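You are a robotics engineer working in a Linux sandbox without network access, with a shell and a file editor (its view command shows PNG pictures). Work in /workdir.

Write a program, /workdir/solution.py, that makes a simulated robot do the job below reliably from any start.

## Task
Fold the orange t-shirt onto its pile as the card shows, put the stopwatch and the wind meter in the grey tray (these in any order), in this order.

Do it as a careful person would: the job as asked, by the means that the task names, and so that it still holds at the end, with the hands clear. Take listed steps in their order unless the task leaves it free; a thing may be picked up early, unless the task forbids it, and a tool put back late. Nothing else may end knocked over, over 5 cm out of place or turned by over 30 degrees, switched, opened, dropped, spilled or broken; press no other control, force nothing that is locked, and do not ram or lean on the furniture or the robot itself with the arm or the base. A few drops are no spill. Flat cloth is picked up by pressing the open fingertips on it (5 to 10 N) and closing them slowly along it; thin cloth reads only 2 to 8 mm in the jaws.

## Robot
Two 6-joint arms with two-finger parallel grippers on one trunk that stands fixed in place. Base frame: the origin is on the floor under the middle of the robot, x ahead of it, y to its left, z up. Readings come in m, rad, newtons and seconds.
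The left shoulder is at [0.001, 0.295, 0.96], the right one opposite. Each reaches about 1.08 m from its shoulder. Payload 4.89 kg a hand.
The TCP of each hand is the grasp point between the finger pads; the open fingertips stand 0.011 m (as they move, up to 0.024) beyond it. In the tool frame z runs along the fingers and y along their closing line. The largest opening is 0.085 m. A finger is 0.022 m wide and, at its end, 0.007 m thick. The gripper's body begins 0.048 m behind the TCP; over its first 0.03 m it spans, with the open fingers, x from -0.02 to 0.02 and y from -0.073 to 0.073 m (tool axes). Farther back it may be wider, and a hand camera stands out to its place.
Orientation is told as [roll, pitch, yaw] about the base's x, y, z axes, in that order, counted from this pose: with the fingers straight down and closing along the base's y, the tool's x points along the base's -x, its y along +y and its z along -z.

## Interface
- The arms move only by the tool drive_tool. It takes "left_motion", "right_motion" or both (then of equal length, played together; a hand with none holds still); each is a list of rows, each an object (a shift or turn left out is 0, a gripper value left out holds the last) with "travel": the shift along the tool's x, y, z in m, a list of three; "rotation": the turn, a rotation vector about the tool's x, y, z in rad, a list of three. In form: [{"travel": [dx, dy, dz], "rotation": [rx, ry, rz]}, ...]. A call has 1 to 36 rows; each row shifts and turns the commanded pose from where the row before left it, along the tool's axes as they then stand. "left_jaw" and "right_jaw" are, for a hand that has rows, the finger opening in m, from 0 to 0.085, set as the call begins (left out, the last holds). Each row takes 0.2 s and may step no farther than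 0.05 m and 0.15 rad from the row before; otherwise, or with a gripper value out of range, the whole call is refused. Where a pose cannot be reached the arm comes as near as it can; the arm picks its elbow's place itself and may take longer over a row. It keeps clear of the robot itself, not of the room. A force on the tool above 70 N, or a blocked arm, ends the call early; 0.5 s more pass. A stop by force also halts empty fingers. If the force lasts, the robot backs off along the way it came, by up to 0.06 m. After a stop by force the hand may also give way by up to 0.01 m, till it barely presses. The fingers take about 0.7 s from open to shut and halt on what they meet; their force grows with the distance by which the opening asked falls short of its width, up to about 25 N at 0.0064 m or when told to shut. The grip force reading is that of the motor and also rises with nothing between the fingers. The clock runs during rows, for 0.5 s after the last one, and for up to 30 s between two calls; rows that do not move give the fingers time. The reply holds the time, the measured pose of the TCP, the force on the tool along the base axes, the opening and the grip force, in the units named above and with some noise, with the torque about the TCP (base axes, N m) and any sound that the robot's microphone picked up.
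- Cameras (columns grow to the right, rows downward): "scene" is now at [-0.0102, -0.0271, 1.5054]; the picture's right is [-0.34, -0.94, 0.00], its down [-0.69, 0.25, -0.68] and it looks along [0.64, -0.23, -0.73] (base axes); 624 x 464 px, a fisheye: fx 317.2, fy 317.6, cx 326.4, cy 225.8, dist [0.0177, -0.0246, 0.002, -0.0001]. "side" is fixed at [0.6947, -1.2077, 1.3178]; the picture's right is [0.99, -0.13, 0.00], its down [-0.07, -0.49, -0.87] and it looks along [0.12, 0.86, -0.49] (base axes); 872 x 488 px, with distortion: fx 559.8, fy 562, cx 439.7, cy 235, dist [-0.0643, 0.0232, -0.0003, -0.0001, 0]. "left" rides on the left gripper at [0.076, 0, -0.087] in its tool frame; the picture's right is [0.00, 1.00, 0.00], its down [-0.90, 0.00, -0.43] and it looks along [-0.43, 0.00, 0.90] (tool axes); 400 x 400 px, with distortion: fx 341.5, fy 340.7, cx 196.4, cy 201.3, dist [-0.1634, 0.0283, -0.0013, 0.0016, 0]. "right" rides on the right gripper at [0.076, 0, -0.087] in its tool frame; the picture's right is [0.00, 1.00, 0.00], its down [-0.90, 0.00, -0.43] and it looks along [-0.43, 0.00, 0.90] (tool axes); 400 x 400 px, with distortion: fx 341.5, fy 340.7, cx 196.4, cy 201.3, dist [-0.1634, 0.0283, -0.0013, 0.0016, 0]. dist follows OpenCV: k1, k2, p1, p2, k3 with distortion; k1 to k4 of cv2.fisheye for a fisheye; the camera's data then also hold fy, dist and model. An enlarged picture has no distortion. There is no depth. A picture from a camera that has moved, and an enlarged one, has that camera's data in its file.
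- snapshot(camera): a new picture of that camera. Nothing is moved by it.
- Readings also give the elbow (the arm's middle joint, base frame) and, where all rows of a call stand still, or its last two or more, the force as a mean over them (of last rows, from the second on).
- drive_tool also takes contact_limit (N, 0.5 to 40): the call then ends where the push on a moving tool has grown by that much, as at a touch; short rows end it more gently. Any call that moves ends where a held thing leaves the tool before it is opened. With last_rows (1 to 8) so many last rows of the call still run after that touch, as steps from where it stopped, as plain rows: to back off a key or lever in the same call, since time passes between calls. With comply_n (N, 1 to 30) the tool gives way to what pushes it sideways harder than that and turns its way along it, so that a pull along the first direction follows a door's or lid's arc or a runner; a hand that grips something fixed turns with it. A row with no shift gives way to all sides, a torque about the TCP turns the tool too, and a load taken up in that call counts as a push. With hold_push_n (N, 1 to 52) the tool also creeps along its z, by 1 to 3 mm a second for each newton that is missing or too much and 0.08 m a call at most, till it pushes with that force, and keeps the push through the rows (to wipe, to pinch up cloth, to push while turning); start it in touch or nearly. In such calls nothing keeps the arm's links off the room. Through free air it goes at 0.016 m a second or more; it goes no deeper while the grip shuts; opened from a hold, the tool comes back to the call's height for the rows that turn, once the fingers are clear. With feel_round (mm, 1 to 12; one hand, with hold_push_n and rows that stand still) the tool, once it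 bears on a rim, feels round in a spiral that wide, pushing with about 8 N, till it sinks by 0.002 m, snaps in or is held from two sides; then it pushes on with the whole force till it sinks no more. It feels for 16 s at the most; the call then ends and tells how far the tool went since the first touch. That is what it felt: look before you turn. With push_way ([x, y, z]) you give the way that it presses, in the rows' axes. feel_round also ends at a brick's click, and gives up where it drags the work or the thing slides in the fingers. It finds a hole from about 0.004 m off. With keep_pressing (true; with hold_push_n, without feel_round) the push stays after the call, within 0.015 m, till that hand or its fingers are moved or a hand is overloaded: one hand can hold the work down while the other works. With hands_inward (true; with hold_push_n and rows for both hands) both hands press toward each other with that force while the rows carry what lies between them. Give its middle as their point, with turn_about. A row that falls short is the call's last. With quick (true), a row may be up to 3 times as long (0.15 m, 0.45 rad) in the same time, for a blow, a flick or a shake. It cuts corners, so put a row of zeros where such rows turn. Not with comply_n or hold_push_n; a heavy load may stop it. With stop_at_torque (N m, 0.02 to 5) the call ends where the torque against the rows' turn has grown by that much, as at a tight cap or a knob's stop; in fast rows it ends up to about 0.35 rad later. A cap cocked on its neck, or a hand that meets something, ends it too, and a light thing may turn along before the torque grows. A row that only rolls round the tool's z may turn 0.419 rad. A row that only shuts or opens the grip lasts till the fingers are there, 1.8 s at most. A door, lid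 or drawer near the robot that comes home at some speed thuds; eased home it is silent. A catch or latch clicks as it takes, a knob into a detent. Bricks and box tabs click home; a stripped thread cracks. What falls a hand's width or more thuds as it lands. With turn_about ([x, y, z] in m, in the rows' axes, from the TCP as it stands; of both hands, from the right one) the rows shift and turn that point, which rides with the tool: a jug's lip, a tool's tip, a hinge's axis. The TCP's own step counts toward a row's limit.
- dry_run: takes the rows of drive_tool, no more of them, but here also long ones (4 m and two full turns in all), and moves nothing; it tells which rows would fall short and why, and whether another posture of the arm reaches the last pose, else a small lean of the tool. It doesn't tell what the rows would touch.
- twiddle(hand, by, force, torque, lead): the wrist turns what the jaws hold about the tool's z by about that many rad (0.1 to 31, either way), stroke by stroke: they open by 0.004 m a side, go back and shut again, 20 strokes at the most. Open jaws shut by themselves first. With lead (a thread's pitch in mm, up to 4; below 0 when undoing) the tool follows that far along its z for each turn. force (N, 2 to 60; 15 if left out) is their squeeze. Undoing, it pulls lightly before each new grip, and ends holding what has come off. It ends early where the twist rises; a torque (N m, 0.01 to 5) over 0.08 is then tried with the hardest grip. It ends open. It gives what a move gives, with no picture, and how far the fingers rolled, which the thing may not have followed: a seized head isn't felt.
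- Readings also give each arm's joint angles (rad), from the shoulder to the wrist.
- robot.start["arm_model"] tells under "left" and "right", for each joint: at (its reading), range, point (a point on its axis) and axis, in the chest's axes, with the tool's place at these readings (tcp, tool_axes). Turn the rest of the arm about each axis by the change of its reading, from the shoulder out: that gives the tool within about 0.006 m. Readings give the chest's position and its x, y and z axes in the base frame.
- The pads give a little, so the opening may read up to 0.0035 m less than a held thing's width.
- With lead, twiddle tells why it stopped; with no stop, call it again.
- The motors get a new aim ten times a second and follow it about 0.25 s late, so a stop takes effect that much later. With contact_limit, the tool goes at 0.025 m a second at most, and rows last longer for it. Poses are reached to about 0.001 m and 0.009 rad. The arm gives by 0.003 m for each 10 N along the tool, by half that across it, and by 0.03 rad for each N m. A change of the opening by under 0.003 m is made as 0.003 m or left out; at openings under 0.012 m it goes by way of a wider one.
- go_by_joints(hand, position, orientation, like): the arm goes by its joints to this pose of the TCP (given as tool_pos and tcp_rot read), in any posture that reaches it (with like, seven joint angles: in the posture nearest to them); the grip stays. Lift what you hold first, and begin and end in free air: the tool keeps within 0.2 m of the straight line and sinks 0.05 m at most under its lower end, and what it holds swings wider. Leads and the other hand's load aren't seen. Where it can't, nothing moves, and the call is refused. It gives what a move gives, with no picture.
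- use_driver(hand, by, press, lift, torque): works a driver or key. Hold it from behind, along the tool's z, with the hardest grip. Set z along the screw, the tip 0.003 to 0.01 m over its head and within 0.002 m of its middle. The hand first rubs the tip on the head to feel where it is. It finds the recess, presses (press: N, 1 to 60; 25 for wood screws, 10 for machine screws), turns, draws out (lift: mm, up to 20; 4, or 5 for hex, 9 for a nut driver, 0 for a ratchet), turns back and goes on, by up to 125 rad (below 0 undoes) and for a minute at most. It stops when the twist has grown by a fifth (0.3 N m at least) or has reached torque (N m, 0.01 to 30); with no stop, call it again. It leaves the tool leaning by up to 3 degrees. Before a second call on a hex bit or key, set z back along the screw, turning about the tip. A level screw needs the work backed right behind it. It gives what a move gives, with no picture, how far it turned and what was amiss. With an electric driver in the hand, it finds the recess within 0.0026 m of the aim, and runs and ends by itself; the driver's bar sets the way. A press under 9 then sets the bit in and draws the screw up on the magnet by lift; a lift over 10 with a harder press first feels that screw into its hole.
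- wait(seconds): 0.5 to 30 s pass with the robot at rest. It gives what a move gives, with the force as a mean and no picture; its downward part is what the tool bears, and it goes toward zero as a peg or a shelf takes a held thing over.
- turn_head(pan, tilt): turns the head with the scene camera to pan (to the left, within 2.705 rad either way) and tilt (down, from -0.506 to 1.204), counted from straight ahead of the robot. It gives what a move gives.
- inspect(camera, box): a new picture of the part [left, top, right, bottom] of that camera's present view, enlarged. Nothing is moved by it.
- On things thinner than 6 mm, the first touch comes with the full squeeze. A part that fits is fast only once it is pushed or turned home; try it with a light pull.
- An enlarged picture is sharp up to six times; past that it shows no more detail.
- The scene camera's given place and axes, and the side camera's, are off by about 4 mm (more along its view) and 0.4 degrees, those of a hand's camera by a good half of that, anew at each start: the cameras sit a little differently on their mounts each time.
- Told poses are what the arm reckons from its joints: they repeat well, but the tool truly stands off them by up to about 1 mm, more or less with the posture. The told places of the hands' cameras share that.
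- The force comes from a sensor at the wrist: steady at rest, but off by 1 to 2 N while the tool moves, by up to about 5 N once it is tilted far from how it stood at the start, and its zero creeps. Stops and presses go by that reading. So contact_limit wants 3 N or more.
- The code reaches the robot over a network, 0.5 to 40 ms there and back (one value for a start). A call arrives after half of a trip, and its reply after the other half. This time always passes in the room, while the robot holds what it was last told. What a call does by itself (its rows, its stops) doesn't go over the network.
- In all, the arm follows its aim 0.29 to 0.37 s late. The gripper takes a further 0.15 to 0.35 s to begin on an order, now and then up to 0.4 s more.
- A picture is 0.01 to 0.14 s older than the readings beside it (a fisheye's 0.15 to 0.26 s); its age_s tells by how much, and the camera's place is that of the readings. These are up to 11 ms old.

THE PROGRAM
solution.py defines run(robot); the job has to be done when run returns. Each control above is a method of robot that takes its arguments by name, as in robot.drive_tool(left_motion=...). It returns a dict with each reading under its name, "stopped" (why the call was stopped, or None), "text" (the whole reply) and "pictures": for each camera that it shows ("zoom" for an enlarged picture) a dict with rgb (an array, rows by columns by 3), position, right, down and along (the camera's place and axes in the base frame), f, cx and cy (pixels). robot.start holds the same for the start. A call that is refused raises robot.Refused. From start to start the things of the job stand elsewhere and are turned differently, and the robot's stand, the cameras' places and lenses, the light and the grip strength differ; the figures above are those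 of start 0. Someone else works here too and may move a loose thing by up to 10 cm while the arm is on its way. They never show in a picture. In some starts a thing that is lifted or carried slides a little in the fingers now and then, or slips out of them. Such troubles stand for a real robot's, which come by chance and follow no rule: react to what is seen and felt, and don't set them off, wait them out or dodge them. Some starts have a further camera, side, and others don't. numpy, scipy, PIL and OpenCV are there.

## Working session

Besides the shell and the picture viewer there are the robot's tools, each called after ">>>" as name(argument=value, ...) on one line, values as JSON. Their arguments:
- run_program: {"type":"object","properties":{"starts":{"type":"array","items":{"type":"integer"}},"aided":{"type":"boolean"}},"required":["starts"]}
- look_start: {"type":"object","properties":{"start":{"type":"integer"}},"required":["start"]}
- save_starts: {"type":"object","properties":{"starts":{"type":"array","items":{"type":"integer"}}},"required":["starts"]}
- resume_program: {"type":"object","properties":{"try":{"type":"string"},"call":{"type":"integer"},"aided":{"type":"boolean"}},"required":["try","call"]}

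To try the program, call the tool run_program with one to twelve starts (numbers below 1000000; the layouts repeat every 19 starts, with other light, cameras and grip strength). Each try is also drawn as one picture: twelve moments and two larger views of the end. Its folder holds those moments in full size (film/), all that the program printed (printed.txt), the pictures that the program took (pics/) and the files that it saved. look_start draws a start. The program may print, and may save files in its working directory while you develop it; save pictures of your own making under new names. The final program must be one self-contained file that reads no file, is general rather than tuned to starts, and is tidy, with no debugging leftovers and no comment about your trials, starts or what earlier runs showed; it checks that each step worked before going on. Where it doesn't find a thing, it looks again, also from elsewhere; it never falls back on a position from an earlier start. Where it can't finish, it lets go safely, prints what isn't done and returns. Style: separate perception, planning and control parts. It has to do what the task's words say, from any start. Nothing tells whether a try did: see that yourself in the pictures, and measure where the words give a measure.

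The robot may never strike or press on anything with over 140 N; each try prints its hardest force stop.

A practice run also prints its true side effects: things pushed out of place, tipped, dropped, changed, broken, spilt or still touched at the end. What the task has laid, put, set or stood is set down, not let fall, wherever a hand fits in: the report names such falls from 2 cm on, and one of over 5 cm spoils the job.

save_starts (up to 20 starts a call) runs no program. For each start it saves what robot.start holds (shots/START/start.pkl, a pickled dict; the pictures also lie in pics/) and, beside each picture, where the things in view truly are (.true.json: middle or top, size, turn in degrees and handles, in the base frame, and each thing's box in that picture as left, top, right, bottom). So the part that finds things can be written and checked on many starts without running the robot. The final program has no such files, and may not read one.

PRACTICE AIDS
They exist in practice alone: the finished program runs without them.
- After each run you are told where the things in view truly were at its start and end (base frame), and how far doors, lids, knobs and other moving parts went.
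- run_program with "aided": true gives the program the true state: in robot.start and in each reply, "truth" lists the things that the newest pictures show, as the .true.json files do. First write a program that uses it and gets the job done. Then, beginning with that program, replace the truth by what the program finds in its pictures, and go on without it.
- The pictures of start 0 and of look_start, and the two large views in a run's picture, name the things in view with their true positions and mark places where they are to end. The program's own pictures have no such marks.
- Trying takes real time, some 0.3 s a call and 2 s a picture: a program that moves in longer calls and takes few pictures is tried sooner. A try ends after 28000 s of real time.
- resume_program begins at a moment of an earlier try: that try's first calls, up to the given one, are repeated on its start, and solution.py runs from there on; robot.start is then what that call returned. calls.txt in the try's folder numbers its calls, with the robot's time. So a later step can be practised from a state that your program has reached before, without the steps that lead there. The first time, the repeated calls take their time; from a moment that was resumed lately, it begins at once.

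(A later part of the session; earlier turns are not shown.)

```bash
cd /workdir && ls && wc -l *.py exp/*.py && cat exp/e5.py
```

```text
dump.py
exp
kin.py
lib.py
lib2.py
lib3.py
mock.py
mock2.py
per.py
pics
rect.py
runs
search.py
sheet.py
shots
solution.py
start0
t.py
   22 dump.py
   73 kin.py
   52 lib.py
   29 lib2.py
   68 lib3.py
   30 mock.py
   16 mock2.py
   46 per.py
   28 rect.py
   37 search.py
   17 sheet.py
  396 solution.py
   22 t.py
   17 exp/e1.py
   22 exp/e2.py
   14 exp/e3.py
   66 exp/e4.py
  128 exp/e5.py
 1083 total
V={ # start: sleeve variant, packet grip variant
 0:('mid','top'),1:('mid','scoop'),2:('tip','scoop'),4:('tip','top'),6:('mid2','scoop'),17:('mid2','top'),9:('along','scoop2'),10:('mid','scoop2'),
 8:('mid','scoop'),11:('tip','top'),13:('mid2','scoop2'),3:('along','top')}
def low(p,R,op,z=0.003): q=p.copy(); q[2]=TZ+z+tip_drop(R,op); return q,R
def turnz(a,v): return Rot.from_rotvec(a*UP).apply(v)
def op1(b,T,c,e,side,hem,look,op=0.036,ex=1.5):
    m=side*np.cross(UP,e); col=other(hem); A={hem:0.022,col:0.445}
    d=T.P(0,side*0.098,0)-b.arms[col].base; A[col]=min(0.445,np.sqrt(1.003**2-(d@T.v)**2)-d@T.u-0.609)
    g={h:T.P(0.609+A[h],side*0.098,0.026) for h in A}; span=A[col]-A[hem]; far=0.295 if side==1 else 0.31
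    mid0=(g[hem]+g[col])/2; mid1=c+e*(A[hem]+A[col])/2+far*m+0.40*UP
    ang=np.arctan2(np.cross(T.u,e)[2],T.u@e)
    keys=[(mid0,0,0,20)]
    for f,hh in((0,0.08),(0.03,0.17),(0.2,0.27),(0.45,0.36),(0.7,0.40),(1,0.40)):
        p=mid0+(mid1-mid0)*f; p[2]=TZ+hh; keys.append((p,ang*f,0,0.2))
    for a in np.linspace(0,np.pi/2,9)[1:]:
        s_,c_=np.sin(a)**(2/ex),max(np.cos(a),0)**(2/ex)
        keys.append((c+e*(A[hem]+A[col])/2+(far-(far+0.1)*s_)*m+(0.03+0.37*c_)*UP,ang,0.8*s_,0.3+s_))
    keys+=[(keys[-1][0]-0.03*m+0.01*UP,ang,0.8,1),(keys[-1][0]-0.03*m+0.12*UP,ang,0.6,0.2)]
    lines=np.array([turnz(k[1],T.u) for k in keys]); mids=np.array([k[0] for k in keys])
    tr={h:dict(p=mids+lines*(span/2-0.001)*(1 if h==col else -1),line=lines,lean=side*np.array([k[2] for k in keys]),stiff=np.array([k[3] for k in keys]),flip=1) for h in A}
    seq=side==1
    if seq: tr[hem]['stiff'][0]=0.5
    P=b.plan(tr)
    if seq:
        R=grip_frame(T.u,0,np.arcsin(P[hem][0][1][:,2]@T.u))
        b.pinch({hem:low(P[hem][0][0],R,op)},op,False)
        p0=b.pose(hem)[0]; R1=P[hem][0][1]; tip=p0+0.024*R[:,2]
        b.go('lean',{hem:[(tip-0.024*R1[:,2]+0.006*UP,R1)]})
        b.pinch({col:low(*P[col][0],op)},op,False)
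    else: b.pinch({h:low(*P[h][0],op) for h in A},op,False)
    b.go('lift',{h:P[h][1:7] for h in A},step=0.04)
    b.go('lay',{h:P[h][7:15] for h in A},step=0.035)
    b.still('open',list(A),1,jaw={h:0.016 for h in A})
    b.go('off',{h:P[h][15:] for h in A}); look()
def op2(b,T,e0,side,hem,look,var,fold=0.1):
    t=things(b)['orange t-shirt']; C=np.array(t['own_corners']); C[:,2]=TZ
    hc,tip=(C[1],C[2]) if side==1 else (C[0],C[3])
    e=unit(turnz(np.arctan2(0.092,0.387)*-side,tip-hc)); m=side*np.cross(UP,e); c=hc-0.1825*m
    col=other(hem); tr={}; ts=np.linspace(0,1,8); cuff=np.arctan2(0.058,0.104)
    along=np.array([np.cos(cuff),np.sin(cuff)]); out=np.array([-np.sin(cuff),np.cos(cuff)]); tp=np.array([0.387,0.2745])
    sl,op,yaw={'mid':(tp-0.05*along-0.016*out,0.026,cuff),'mid2':(tp-0.05*along-0.011*out,0.03,cuff),'tip':(tp-0.022*along-0.014*out,0.026,cuff*0.5),'along':(tp-0.05*along-0.01*out,0.026,cuff)}[var]
    if var=='along': sl,op,yaw=tp-0.05*along-0.02*out,0.022,cuff
    for h,(a_,b_),hend,yw in((hem,(0.025,0.166),0.012,0),(col,sl,0.018,yaw)):
        r=b_-0.012-fold; lean=np.r_[0.9*ts**1.3,0.9,0.7]
        tipm=fold+r*np.cos(np.pi*ts)+0.012*(1-ts)+0.004*ts; tiph=0.003+0.85*r*np.sin(np.pi*ts)+hend*ts
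        tipm=np.r_[tipm,tipm[-1]-0.04,tipm[-1]-0.05]; tiph=np.r_[tiph,tiph[-1]+0.002,0.12]
        p=np.array([c+a_*e+(x-0.024*np.sin(l))*m+(z+0.024*np.cos(l))*UP for x,z,l in zip(tipm,tiph,lean)])
        tr[h]=dict(p=p,line=np.array([turnz(side*yw*np.cos(np.pi*t_),e) for t_ in np.r_[ts,1,1]]),lean=side*lean,stiff=np.array([20]+[1]*8+[0.2]),flip=1)
    P=b.plan(tr)
    b.pinch({h:low(*P[h][0],op) for h in P},op,False)
    b.go('fold',{h:P[h][1:8] for h in P},step=0.03); look()
    b.still('open',list(P),1,jaw={h:0.013 for h in P})
    b.go('off',{h:P[h][8:] for h in P},step=0.03); look()
    return c,e
def park(b,T,h):
    a=b.arms[h]; p=a.base+np.array([0.42,0.02*a.side,0.1]); return {h:(p,ori(0))}
def op3(b,T,c,e,h,look,drag,op=0.036):
    b.travel(park(b,T,other(h)))
    pic=survey(b,h,c+0.25*e,0.52,np.degrees(np.arctan2(e[1],e[0]))+90*(1 if abs(T.a)<20 else -1))
    c,e,L,W=box_fit(cloth_points(pic,c+0.25*e,0.33,TZ+0.006,name='m_strip.png'),e); print('strip L %.3f W %.3f'%(L,W))
    n=np.cross(UP,e); r=L/2-0.03; s0=0.014
    keys=[(s0,0.005,0,20),(s0-0.3*drag,0.05,-0.2,0.5),(s0-0.03-drag,0.10,-0.3,0.5)]
    for a in np.radians([45,65,90,110,130,150,165,180]):
        keys.append((L/2-drag-r*np.cos(a),0.022+0.88*r*np.sin(a),1.0*max(0,np.degrees(a)-60)/120,1))
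    keys+=[(keys[-1][0]+0.045,0.024,1.0,1),(keys[-1][0]+0.05,0.12,0.7,0.2)]
    K=np.array(keys); lean=K[:,2]
    p=np.array([c+(x+0.024*np.sin(l))*e+(z+0.024*np.cos(l))*UP for x,z,l,_ in K])
    fl=min((1,-1),key=lambda f:abs(b.arms[h].solve(p[5],grip_frame(n,0.3,0,f))['q'][6]))
    P=b.plan({h:dict(p=p,line=np.tile(n,(len(K),1)),lean=lean,stiff=K[:,3],flip=fl)})[h]
    b.pinch({h:low(*P[0],op,0.0045)},op,False)
    b.go('hem',{h:P[1:6]},step=0.03); look()
    b.go('hem',{h:P[6:11]},step=0.03); look()
    b.still('open',[h],1,jaw={h:0.018}); b.go('off',{h:P[11:]},step=0.03); look()
    return c+(L/2-drag)*e,e
def op4(b,T,c,e,look,var,zoomp):
    h='left'
    if b.pose('right')[0]@T.v>b.arms['right'].base@T.v-1: b.travel(park(b,T,'right'))
    pic=survey(b,h,c+0.125*e,0.36)
    c,e,L,W=box_fit(cloth_points(pic,c+0.125*e,0.22,TZ+0.012,name='m_packet.png'),e); print('packet L %.3f W %.3f'%(L,W))
    n=np.cross(UP,e); u=T.u; near=T.P(0.974-0.124,0.41,0.042)
    # lean: + tips the fingers toward -e at the pick; at the pile they tip toward +u
    l0,op={'top':(0,0.055),'scoop':(-0.8,0.05),'scoop2':(-0.5,0.06)}[var]
    ang=np.arctan2(np.cross(e,u)[2],e@u); ang=ang+np.pi if ang<0 or True else ang
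    ang=(ang+np.pi)%(2*np.pi)-np.pi
    if abs(T.a)>20 and ang>0: ang-=2*np.pi
    keys=[(c+0.02*e+0.026*UP,0,l0,20),(c+0.03*e+0.1*UP,0,l0*0.8,0.5),(c+0.09*e+0.2*UP,0,l0*0.4,0.3),(c+0.17*e+0.29*UP,0,0,0.3)]
    top=near+0.235*u+0.275*UP; s=keys[-1][0]; via=T.P(0.85,0.3,0.32)
    for f in(0.2,0.4,0.6,0.8): keys.append(((1-f)**2*s+2*f*(1-f)*via+f*f*top+0.02*UP,ang*min(1,f/0.75),f*0.9,0.3))
    for a in np.radians([0,15,30,45,60,75,90]):
        s_,c_=np.sin(a)**(2/1.6),max(np.cos(a),0)**(2/1.6)
        keys.append((near+(0.235*(1-s_)+0.0)*u+(0.022+0.253*c_)*UP,ang,1.0,1))
    keys+=[(keys[-1][0]-0.05*u+0.005*UP,ang,1.0,1),(keys[-1][0]-0.07*u+0.1*UP,ang,0.8,0.2)]
    p=np.array([k[0] for k in keys]); lines=np.array([turnz(k[1],n) for k in keys]); lean=np.array([k[2] for k in keys])
    fl=min((1,-1),key=lambda f:abs(np.unwrap(b.arms[h].solve(p,grip_frame(lines,lean,0*lean,f))['q'][:,6])).max())
    P=b.plan({h:dict(p=p,line=lines,lean=lean,stiff=np.array([k[3] for k in keys]),flip=fl)})[h]
    R=P[0][1]
    if var=='top':
        b.pinch({h:low(c+0.02*e,R,op,0.007)},op,False)
    else:
        y=R[:,1]*np.sign(R[2,1]); at=lambda o,x:(c+x*e+0.0015*UP-0.0235*R[:,2]+(o/2+0.007)*y+abs(R[2,0])*0.011*UP,R)
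        b.travel({h:b.back(at(op,-0.03))},jaw={h:op},then={h:[at(op,-0.03)]})
        b.go('in',{h:[at(op,0.012)]},step=0.015); zoomp(c)
        for o in(op*0.66,op*0.4): b.go('close',{h:[at(o,0.012)]},jaw={h:o},hold=1)
        b.go('close',{h:[at(0.012,0.012)]},jaw={h:0.0},hold=1)
    zoomp(c)
    b.go('lift',{h:P[1:4]},step=0.03); look()
    b.go('carry',{h:P[4:9]},step=0.03,turn=0.1,hold=3); zoomp(near+0.15*u+0.1*UP,0.8)
    b.go('lay',{h:P[9:12]},step=0.025); zoomp(near+0.15*u+0.1*UP,0.7)
    b.go('lay',{h:P[12:15]},step=0.025); zoomp(near+0.1*u)
    b.still('open',[h],1,jaw={h:0.025}); b.go('off',{h:P[15:]},step=0.03); zoomp(near+0.1*u)
    pic=survey(b,h,near+0.12*u,0.33); cloth_points(pic,near+0.12*u,0.2,TZ+0.05,0.001,name='m_end.png')
def run(robot):
    b=Cell(robot); T=Tab(robot); k=which(robot); diag=abs(T.a)>20; sv,gv=V[k]; print(k,sv,gv)
    phi,cu,cv,side,hem=(12,0.63,-0.075,-1,'right') if diag else ((-84,0.708,0.2,1,'left') if T.o[1]>-0.25 else (-78,0.702,0.2,1,'left'))
    e=turnz(np.radians(phi),T.u); c=T.P(cu,cv,0); th={t['name']:t for t in robot.start['truth']}
    look=lambda:b.zoom('side',T.P(0.82,0,0.06),0.75)
    zoomp=lambda p,w=0.45:b.zoom('side',p,w)
    ns=sorted(('stopwatch','wind meter'),key=lambda n:np.array(th[n]['centre'])@T.u)
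    for n,u in zip(ns,(0.68,0.86)):
        v=(np.array(th[n]['centre'])-T.o)@T.v
        if not diag and v>-0.345: shift_thing(b,'right',th[n],T.P(u,-0.47,0),0)
        if diag and v>-0.3: shift_thing(b,'left',th[n],T.P(0.68,-0.36 if k==13 else -0.47,0) if k==13 else T.P(0.66,-0.27,0),45)
    op1(b,T,c,e,side,hem,look)
    b.last=dict(b.last,truth=b.snap('scene')['truth']); truth(b,T)
    c,e=op2(b,T,e,side,hem,look,sv)
    c,e=op3(b,T,c,e,'left' if diag else 'right',look,0.1 if diag else 0.17)
    truth(b,T)
    op4(b,T,c,e,look,gv,zoomp); truth(b,T)
```

```bash
cd /workdir && cat lib.py kin.py lib2.py lib3.py per.py
```

```text
import numpy as np, time
from scipy.spatial.transform import Rotation as Rot
R0=np.diag([-1.,1.,-1.])
def rpy(r,p,y): return Rot.from_euler('xyz',[r,p,y]).as_matrix()@R0
def ori(yaw=0.,tilt=0.,toward=0.):
    """yaw about z; fingers lean by tilt toward the heading `toward` (degrees)"""
    t=np.radians(toward); ax=np.array([np.sin(t),-np.cos(t),0.])
    return Rot.from_rotvec(ax*np.radians(tilt)).as_matrix()@rpy(0,0,np.radians(yaw))
class Bot:
    def __init__(s,robot):
        s.r=robot; s.last=robot.start; s.t0=time.time()
    def pose(s,h):
        return np.array(s.last[h+'_tool_pos'],float), rpy(*s.last[h+'_tcp_rot'])
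    def show(s,tag,hands=('left','right')):
        l=s.last
        print('%s t=%.1f real=%.0f '%(tag,l['time_s'],time.time()-s.t0),*['| %s p%s r%s F%s op %.4f g %.0f'%(h[0],l[h+'_tool_pos'],l[h+'_tcp_rot'],l[h+'_force'],l[h+'_opening'],l[h+'_grasp_force']) for h in hands],[(k,str(v)[:160]) for k,v in l.items() if 'short' in k or 'sound' in k or (k=='stopped' and v)] or '',flush=True)
    def rows(s,h,poses):
        p,R=s.pose(h); out=[]
        for q,Q in poses:
            out.append({'travel':(R.T@(q-p)).tolist(),'rotation':Rot.from_matrix(R.T@Q).as_rotvec().tolist()}); p,R=q,Q
        return out
    def drive(s,tag,paths,jaw={},**kw):
        a={h+'_motion':s.rows(h,P) for h,P in paths.items()}
        a.update({h+'_jaw':v for h,v in jaw.items()})
        s.last=s.r.drive_tool(**a,**kw); s.show(tag,list(paths)); return s.last
    def move(s,tag,way,step=0.045,turn=0.14,jaw={},hold=0,**kw):
        """way: hand -> list of (pos,R or None), same count"""
        cur={h:s.pose(h) for h in way}; P={h:[] for h in way}
        for i in range(len(next(iter(way.values())))):
            tg={h:(np.array(way[h][i][0],float),cur[h][1] if way[h][i][1] is None else way[h][i][1]) for h in way}
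            rv={h:Rot.from_matrix(cur[h][1].T@tg[h][1]).as_rotvec() for h in way}
            n=max(1,max(int(np.ceil(max(np.linalg.norm(tg[h][0]-cur[h][0])/step,np.linalg.norm(rv[h])/turn))) for h in way))
            for h in way:
                for k in range(1,n+1):
                    P[h].append((cur[h][0]+(tg[h][0]-cur[h][0])*k/n,cur[h][1]@Rot.from_rotvec(rv[h]*k/n).as_matrix()))
            cur=tg
        for h in way: P[h]+=[P[h][-1]]*hold
        N=len(next(iter(P.values())))
        for i in range(0,N,36):
            s.drive(tag,{h:P[h][i:i+36] for h in way},jaw if i==0 else {},**kw)
            if s.last['stopped']: break
        return s.last
    def still(s,tag,hands,n,jaw={},**kw):
        a={h+'_motion':[{'travel':[0,0,0],'rotation':[0,0,0]}]*n for h in hands}
        a.update({h+'_jaw':v for h,v in jaw.items()})
        s.last=s.r.drive_tool(**a,**kw); s.show(tag,hands); return s.last
    def snap(s,c): return s.r.snapshot(camera=c)
    def zoom(s,cam,P,w):
        p=s.cams[cam]; d=np.array(P)-p['position']
        z=d@p['along']; u=p['f']*(d@p['right'])/z+p['cx']; v=p['f']*(d@p['down'])/z+p['cy']; r=p['f']*w/z/2
        H,W=p['rgb'].shape[:2]
        return s.r.inspect(camera=cam,box=[int(max(0,u-r)),int(max(0,v-r*H/W)),int(min(W,u+r)),int(min(H,v+r*H/W))])
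from scipy.optimize import least_squares
UP=np.array([0.,0.,1.])
def dot(a,b): return (a*b).sum(-1)
class Arm:
    """Closed-form model of one six-joint arm (elbow up, wrist not flipped)."""
    RADII=np.array([.06,.062,.045,.045,.045,.045,.028,.022,.014])
    def __init__(s,model,chest):
        P=np.array(model['point']);A=np.array(model['axis'])
        s.base=P[0]+chest; s.side=-np.sign(A[0][2])
        n=A[1]; flat=lambda d:np.linalg.norm(d-n*(d@n))
        s.a2=flat(P[3]-P[1]); s.a3=flat(P[4]-P[3]); s.off=(P[5]-P[0])@n; s.up_off=(P[1]-P[0])@n
        s.d5=abs((P[6]-P[5])@A[5]); s.d6=abs((np.array(model['tcp'])-P[5])@A[6])
        s.range=np.array(model['range'])
    def solve(s,p,R):
        p=np.broadcast_to(p,R.shape[:-1]); x_,y_,z=R[...,0],R[...,1],R[...,2]; w=p-s.d6*z; d=w-s.base; r=np.hypot(d[...,0],d[...,1])
        head=np.arctan2(d[...,1],d[...,0])-np.arcsin(np.clip(s.off/r,-1,1))
        f=np.stack([np.cos(head),np.sin(head),0*head],-1); n=np.cross(UP,f)
        a=np.cross(z,n); a/=np.linalg.norm(a,axis=-1,keepdims=True)
        w2=w-s.d5*a; w1=w2-s.off*n
        e=w1-s.base; x,h=dot(e,f),e[...,2]; L=np.hypot(x,h)
        q4=np.arccos(np.clip((L*L-s.a2**2-s.a3**2)/(2*s.a2*s.a3),-1,1))
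        q2=np.arctan2(x,h)-np.arctan2(s.a3*np.sin(q4),s.a2+s.a3*np.cos(q4))
        q=np.stack([-s.side*head,q2,0*q2,q4,q2+q4+np.arctan2(a[...,2],dot(a,f)),np.pi/2+s.side*np.arcsin(dot(z,n)),
                    s.side*np.arctan2(-dot(y_,a),-dot(x_,a))],-1)
        el=s.base+s.a2*(np.sin(q2)[...,None]*f+np.cos(q2)[...,None]*UP)
        caps=[(s.base+s.up_off*n,el+s.up_off*n),(el+s.up_off*n*1.1,el),(el,w1),(w1-np.sign(s.off)*.02*n,w2),
              (w2-.02*a,w),(w-.02*z,p-.125*z),(p-.075*z-.035*y_,p-.075*z+.035*y_),(p-.11*z,p-.095*z+.078*x_),(p-.07*z,p)]
        return dict(margin=s.a2+s.a3-L,q=q,caps=np.stack([np.stack(c,-2) for c in caps],-3))
def gap(A,B):
    a,b=A['caps'],B['caps']
    t=np.linspace(0,1,7)[:,None]
    P=(a[...,:1,:]+(a[...,1:,:]-a[...,:1,:])*t)[...,:,None,:,:]
    c=b[...,None,:,:1,:]; e=b[...,None,:,1:,:]-c
    k=np.clip(dot(P-c,e)/dot(e,e),0,1)[...,None]
    return (np.linalg.norm(P-c-k*e,axis=-1).min(-1)-Arm.RADII[:,None]-Arm.RADII).min((-1,-2))
def lowest(A):
    return (A['caps'][...,:-1,:,2].min(-1)-Arm.RADII[:-1]).min(-1)
def grip_frame(line,lean,pitch,flip=1):
    """Fingers close across the horizontal `line`; pitch tips them along it, lean to its left."""
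    line=np.asarray(line,float); lean=np.asarray(lean,float)[...,None]; pitch=np.asarray(pitch,float)[...,None]
    n=np.cross(UP,line); down=-UP*np.cos(lean)+n*np.sin(lean); y=(n*np.cos(lean)+UP*np.sin(lean))*flip
    z=down*np.cos(pitch)+line*np.sin(pitch)
    return np.stack([np.cross(y,z),y,z],-1)
def plan_tilts(arms,tracks,floor=0.75,nfev=40):
    """tracks: hand -> dict(p Kx3, line Kx3, lean K (wanted), stiff K (weight), flip)"""
    hs=list(tracks); K=len(tracks[hs[0]]['p'])
    def state(x):
        x=x.reshape(x.shape[:-1]+(len(hs),2,K))
        R={h:grip_frame(tracks[h]['line'],x[...,i,0,:],x[...,i,1,:],tracks[h]['flip']) for i,h in enumerate(hs)}
        return x,R,{h:arms[h].solve(tracks[h]['p'],R[h]) for h in hs}
    def slack(S):
        out=[]
        for h in hs:
            s=S[h]; out+=[s['margin']-0.012,lowest(s)-floor,0.1*(2.95-np.abs(s['q'][...,6])),0.1*(1.25-np.abs(s['q'][...,5]-np.pi/2))]
        if len(hs)==2: out.append(gap(*S.values())-0.035)
        return np.concatenate(out,-1)
    def res(x):
        x,R,S=state(x); out=[300*np.minimum(slack(S),0)]
        for i,h in enumerate(hs):
            t=tracks[h]; lean,pitch=x[...,i,0,:],x[...,i,1,:]
            out+=[t['stiff']*(lean-t['lean']),0.25*(pitch-t.get('pitch',0)),t.get('hold',1.0)*(pitch-pitch[...,:1]),np.diff(lean-t['lean']),2*np.diff(pitch)]
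        return np.concatenate(out,-1)
    def jac(x):
        r=res(np.vstack([x,x+1e-4*np.eye(len(x))])); return (r[1:]-r[0]).T/1e-4
    x0=np.concatenate([np.concatenate([tracks[h]['lean'],np.zeros(K)]) for h in hs])
    sol=least_squares(res,x0,jac,max_nfev=nfev,ftol=1e-3)
    x,R,S=state(sol.x)
    return dict(R=R,tilts=x,slack=slack(S).reshape(-1,K),cost=sol.cost,S=S)
def forward(model,chest,q):
    p=np.array(model['tcp']);R=np.array(model['tool_axes']).T
    for i in range(6,-1,-1):
        Q=Rot.from_rotvec(np.array(model['axis'][i])*(q[i]-model['at'][i])).as_matrix();c=np.array(model['point'][i]);p=c+Q@(p-c);R=Q@R
    return p+chest,R
import builtins
_log=open('log.txt','w')
def print(*a,**k):
    k.pop('flush',None); builtins.print(*a,file=_log,flush=True,**k)
TZ=0.74
class Tab:
    """table frame from the truth: u away from the hem's side, v to the left, origin so that the hem is at u=0.609"""
    def __init__(s,robot):
        t=[x for x in robot.start['truth'] if x['name']=='orange t-shirt'][0]
        c=np.array(t['own_corners'])[:,:2]; hem=(c[0]+c[1])/2; u=np.array(t['neck'][:2])-hem; u/=np.linalg.norm(u)
        s.u=np.array([*u,0]); s.v=np.array([-u[1],u[0],0]); s.o=np.array([*hem,TZ])-0.609*s.u; s.a=np.degrees(np.arctan2(u[1],u[0]))
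    def P(s,u,v,h): return s.o+u*s.u+v*s.v+[0,0,h]
    def R(s,yaw=0,tilt=0,toward=0): return ori(yaw+s.a,tilt,toward+s.a)
def which(robot):
    key=np.array(robot.start['left_tool_pos']+robot.start['right_tool_pos'])
    return int(np.argmin(np.abs(np.array(KEYS)-key).sum(1)))
def tiltR(R,tilt,toward):
    t=np.radians(toward); return Rot.from_rotvec(np.array([np.sin(t),-np.cos(t),0.])*np.radians(tilt)).as_matrix()@R
def pinch(b,goals,opening=0.04,push=7):
    hs=list(goals)
    b.move('above',{h:[(p+[0,0,0.10],R),(p+[0,0,0.031],R)] for h,(p,R) in goals.items()},jaw={h:opening for h in hs})
    b.still('press',hs,2,hold_push_n=push)
    b.still('pinch',hs,2,jaw={h:0.0 for h in hs},hold_push_n=push)
def truth(b,T,tag=''):
    for t in b.last.get('truth',[]):
        if t['name']=='orange t-shirt':
            f=lambda p:[round(float((np.array(p)-T.o)@T.u),3),round(float((np.array(p)-T.o)@T.v),3),round(p[2]-TZ,3)]
            print(tag,'corners',[f(p) for p in t['own_corners']],'neck',f(t['neck']),'top',t['top_z'],'open',t.get('lies_open'))
KEYS= [[0.6362, 0.0011, 0.9911, 0.4366, -0.4777, 1.0642], [0.5601, -0.0005, 1.0632, 0.4932, -0.4608, 1.0477], [0.6662, 0.038, 0.9778, 0.4747, -0.4348, 1.018], [0.5561, 0.0712, 1.0321, 0.4961, -0.499, 0.9912], [0.5592, -0.0377, 1.0187, 0.4509, -0.492, 1.0178], [0.5594, 0.0272, 1.0725, 0.5193, -0.3904, 0.993], [0.6457, 0.0258, 0.9881, 0.4837, -0.5364, 1.0579], [0.5602, -0.0179, 1.0797, 0.5665, -0.5311, 0.9756], [0.485, 0.5123, 1.0003, 0.4456, -0.4309, 1.044], [0.6456, 0.0398, 0.9746, 0.6007, -0.4902, 1.0619], [0.6456, 0.0399, 0.9938, 0.5572, -0.5379, 1.0433], [0.4677, 0.6011, 1.0408, 0.4439, -0.4322, 1.052], [0.6665, 0.0501, 0.9856, 0.5196, -0.5087, 1.046], [0.3364, 0.5229, 1.0187, 0.5604, 0.0222, 1.0387], [0.5563, 0.0632, 1.0763, 0.4794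, -0.3926, 1.0317], [0.5594, 0.0365, 1.0658, 0.493, -0.4681, 1.0375], [0.5599, -0.0044, 0.9924, 0.3204, -0.7115, 0.9805], [0.5563, -0.069, 1.0329, 0.5097, -0.5461, 1.0193], [0.5579, -0.0544, 1.0544, 0.4534, -0.5535, 1.0343]]
HANDS=('left','right')
def other(h): return 'left' if h=='right' else 'right'
def unit(a): a=np.asarray(a,float); return a/np.linalg.norm(a)
def densify(poses,start,step=0.045,turn=0.13):
    """poses: hand -> list of (p,R)"""
    cur=dict(start); out={h:[] for h in poses}
    for i in range(len(next(iter(poses.values())))):
        tg={h:poses[h][i] for h in poses}
        rv={h:Rot.from_matrix(cur[h][1].T@tg[h][1]).as_rotvec() for h in poses}
        n=max(1,max(int(np.ceil(max(np.linalg.norm(tg[h][0]-cur[h][0])/step,np.linalg.norm(rv[h])/turn)-1e-6)) for h in poses))
        for h in poses:
            for k in range(1,n+1): out[h].append((cur[h][0]+(tg[h][0]-cur[h][0])*k/n,cur[h][1]@Rot.from_rotvec(rv[h]*k/n).as_matrix()))
        cur.update(tg)
    return out
class Cell(Bot):
    def __init__(s,robot,model=None):
        Bot.__init__(s,robot); s.cams=robot.start['pictures']; s.chest=np.array(robot.start['chest position'])
        s.model=model or robot.start['arm_model']; s.arms={h:Arm(s.model[h],s.chest) for h in HANDS}
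    def go(s,tag,poses,step=0.045,turn=0.13,jaw={},hold=0,**kw):
        P=densify(poses,{h:s.pose(h) for h in poses},step,turn)
        for h in P: P[h]+=[P[h][-1]]*hold
        for i in range(0,len(next(iter(P.values()))),36):
            s.drive(tag,{h:P[h][i:i+36] for h in P},jaw if i==0 else {},**kw)
            if s.last['stopped']: break
    def jpath(s,h,goal,n):
        q0=s.arms[h].solve(*s.pose(h))['q']; q1=s.arms[h].solve(*goal)['q']
        return [forward(s.model[h],s.chest,q0+(q1-q0)*t) for t in np.linspace(0,1,n+1)[1:-1]]+[goal]
    def travel(s,goals,jaw={},then=None):
        n=10; P={h:s.jpath(h,g,n) for h,g in goals.items()}
        full={h:P.get(h,[s.pose(h)]*n) for h in HANDS}
        st=lambda h,L:s.arms[h].solve(np.array([p for p,R in L]),np.array([R for p,R in L]))
        opts=[full]+[{a:full[a]+[full[a][-1]]*n,other(a):[s.pose(other(a))]*n+full[other(a)]} for a in HANDS]
        sc=[min(0.035,gap(*[st(h,o[h]) for h in HANDS]).min())-0.002*i for i,o in enumerate(opts)]
        o=opts[int(np.argmax(sc))]; print('travel',np.round(sc,3),[round(float(min(p[2] for p,R in o[h])),3) for h in goals])
        o={h:o[h]+(then[h] if then else []) for h in goals}
        s.go('travel',o,jaw=jaw,step=0.049,turn=0.145)
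    def back(s,pose,d=0.03,up=0.06): return (pose[0]-d*pose[1][:,2]+up*UP,pose[1])
    def plan(s,tracks,**kw):
        t=time.process_time(); r=plan_tilts(s.arms,tracks,**kw)
        print('plan cost %.2f slack'%r['cost'],r['slack'].min(1).round(3),'cpu %.1f'%(time.process_time()-t)); 
        for a in np.degrees(r['tilts']).round().astype(int).reshape(-1,r['tilts'].shape[-1]): print('   ',a.tolist())
        return {h:list(zip(tracks[h]['p'],r['R'][h])) for h in tracks}
    def pinch(s,goals,opening,slow=True,push=7,extra={}):
        hs=list(goals)
        s.travel({**{h:s.back(goals[h]) for h in hs},**{h:extra[h] for h in extra}},jaw={h:opening for h in hs},then={**{h:[(goals[h][0]+0.012*UP,goals[h][1])] for h in hs},**{h:[extra[h]] for h in extra}})
        if slow:
            s.go('down',{h:[(goals[h][0]+0.002*UP,goals[h][1])] for h in hs})
            s.still('pinch',hs,2,jaw={h:0.0 for h in hs},hold_push_n=push)
        else:
            s.go('down',{h:[(goals[h][0]-0.001*UP,goals[h][1])] for h in hs})
            s.still('pinch',hs,2,jaw={h:0.0 for h in hs})
def tip_drop(R,opening):
    """how far the lowest fingertip corner lies under the TCP"""
    ext=0.0245-0.0135*(opening/0.085)**2.2
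    return -R[2,2]*ext+abs(R[2,0])*0.011+abs(R[2,1])*(opening/2+0.007)
def things(b,cam='scene'):
    return {t['name']:t for t in b.snap(cam)['truth']}
def shift_thing(b,h,t,to,yaw_to=None):
    c=np.array(t['centre']); yaw=t['yaw']+90
    d=c-b.arms[h].base; head=np.degrees(np.arctan2(d[1],d[0]))
    if t['name']=='stopwatch': yaw=head
    yaw=head+(yaw-head+90)%180-90
    g=(np.array([c[0],c[1],0.764]),ori(yaw)); y2=yaw if yaw_to is None else yaw+(yaw_to-yaw+90)%180-90
    b.travel({h:(g[0]+0.08*UP,g[1])},jaw={h:0.08},then={h:[g]})
    b.still('grip',[h],3,jaw={h:0.0})
    p=np.array([to[0],to[1],0.765])
    b.go('carry',{h:[(g[0]+0.04*UP,g[1]),(p+0.04*UP,ori(y2)),(p,ori(y2))]})
    b.still('open',[h],2,jaw={h:0.08}); b.go('up',{h:[(p+0.1*UP,ori(y2))]})
import cv2
def project(p,P):
    d=P-np.asarray(p['position'])
    x=d@np.asarray(p['right']);y=d@np.asarray(p['down']);z=d@np.asarray(p['along'])
    z=np.maximum(z,1e-3);a=x/z;b=y/z
    k=p.get('dist')
    if k is not None:
        if p.get('model')=='fisheye':
            r=np.hypot(a,b)+1e-9;t=np.arctan(r);s=t*(1+k[0]*t**2+k[1]*t**4+k[2]*t**6+k[3]*t**8)/r;a=a*s;b=b*s
        else:
            r2=np.minimum(a*a+b*b,1.5);s=1+k[0]*r2+k[1]*r2**2+k[4]*r2**3
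            a,b=a*s+2*k[2]*a*b+k[3]*(r2+2*a*a),b*s+k[2]*(r2+2*b*b)+2*k[3]*a*b
    return p['f']*a+p['cx'],p.get('fy',p['f'])*b+p['cy']
def cloth_points(pic,c,half,z,res=0.0015,name=None):
    g=np.arange(-half,half,res); X,Y=np.meshgrid(c[0]-g,c[1]-g,indexing='ij'); P=np.stack([X,Y,0*X+z],-1)
    u,v=project(pic,P); im=cv2.remap(pic['rgb'],u.astype('f4'),v.astype('f4'),cv2.INTER_LINEAR)
    f=im.astype(float); r,g_,b=f[...,0],f[...,1],f[...,2]
    m=((r-b)>0.22*(r+g_+b))&(r>60)&(g_<0.75*r)
    m=cv2.morphologyEx(m.astype('u1'),cv2.MORPH_OPEN,np.ones((3,3)))
    n,lab,st,ce=cv2.connectedComponentsWithStats(m)
    k=max(range(1,n),key=lambda i:st[i,4]*np.exp(-np.linalg.norm(ce[i]-len(g)/2)*res/0.1))
    cs=max(cv2.findContours((lab==k).astype('u1'),cv2.RETR_EXTERNAL,cv2.CHAIN_APPROX_NONE)[0],key=len)[:,0]
    if name: cv2.imwrite(name,cv2.polylines(im[...,::-1].copy(),[cs],True,(255,0,0),1))
    return P[cs[:,1],cs[:,0]]
def box_fit(pts,e0,span=25):
    best=None
    for a in np.radians(np.arange(-span,span,0.25)):
        e=Rot.from_rotvec(a*UP).apply(e0); n=np.cross(UP,e); x,y=pts@e,pts@n
        lo=np.percentile([x,y],4,axis=1); hi=np.percentile([x,y],96,axis=1)
        d=np.min([abs(x-lo[0]),abs(x-hi[0]),abs(y-lo[1]),abs(y-hi[1])],0); s=np.minimum(d,0.012).mean()
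        if best is None or s<best[0]: best=(s,e,n,lo,hi)
    s,e,n,lo,hi=best; x,y=pts@e,pts@n; mid=(lo+hi)/2; sz=hi-lo
    sx=abs(x-mid[0])<0.4*sz[0]; sy=abs(y-mid[1])<0.35*sz[1]
    y0,y1=np.median(y[sx&(y<mid[1])]),np.median(y[sx&(y>mid[1])]); x0,x1=np.median(x[sy&(x<mid[0])]),np.percentile(x[sy&(x>mid[0])],95)
    return e*x0+n*(y0+y1)/2+TZ*UP,e,x1-x0,y1-y0
def survey(b,h,c,H,yaw=None):
    """put hand h's camera at height H with its clear view centred on c"""
    arm=b.arms[h]; best=None; q0=arm.solve(*b.pose(h))['q']; d=c-arm.base; head=np.degrees(np.arctan2(d[1],d[0]))
    O=b.arms[other(h)].solve(*b.pose(other(h)))
    for y in ([head+a for a in range(-60,61,15)] if yaw is None else [yaw,yaw+180]):
        for t in range(-20,41,5):
            R=ori(y,t,y); view=R@unit([-0.62,0,0.9]) if False else R@unit([-0.28,0,0.96])
            cam=c+view*H/view[2]; p=cam-R@[0.076,0,-0.087]; S=arm.solve(p,R)
            cost=np.arccos(-view[2])+0.05*np.abs(S['q']-q0).max()+50*max(0,0.02-S['margin'])+50*max(0,0.04-gap(S,O))+10*max(0,abs(S['q'][6])-2.9)
            if best is None or cost<best[0]: best=(cost,p,R)
    b.travel({h:best[1:]},jaw={h:0.085}); b.last=r=b.snap(h); return r['pictures'][h]
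```

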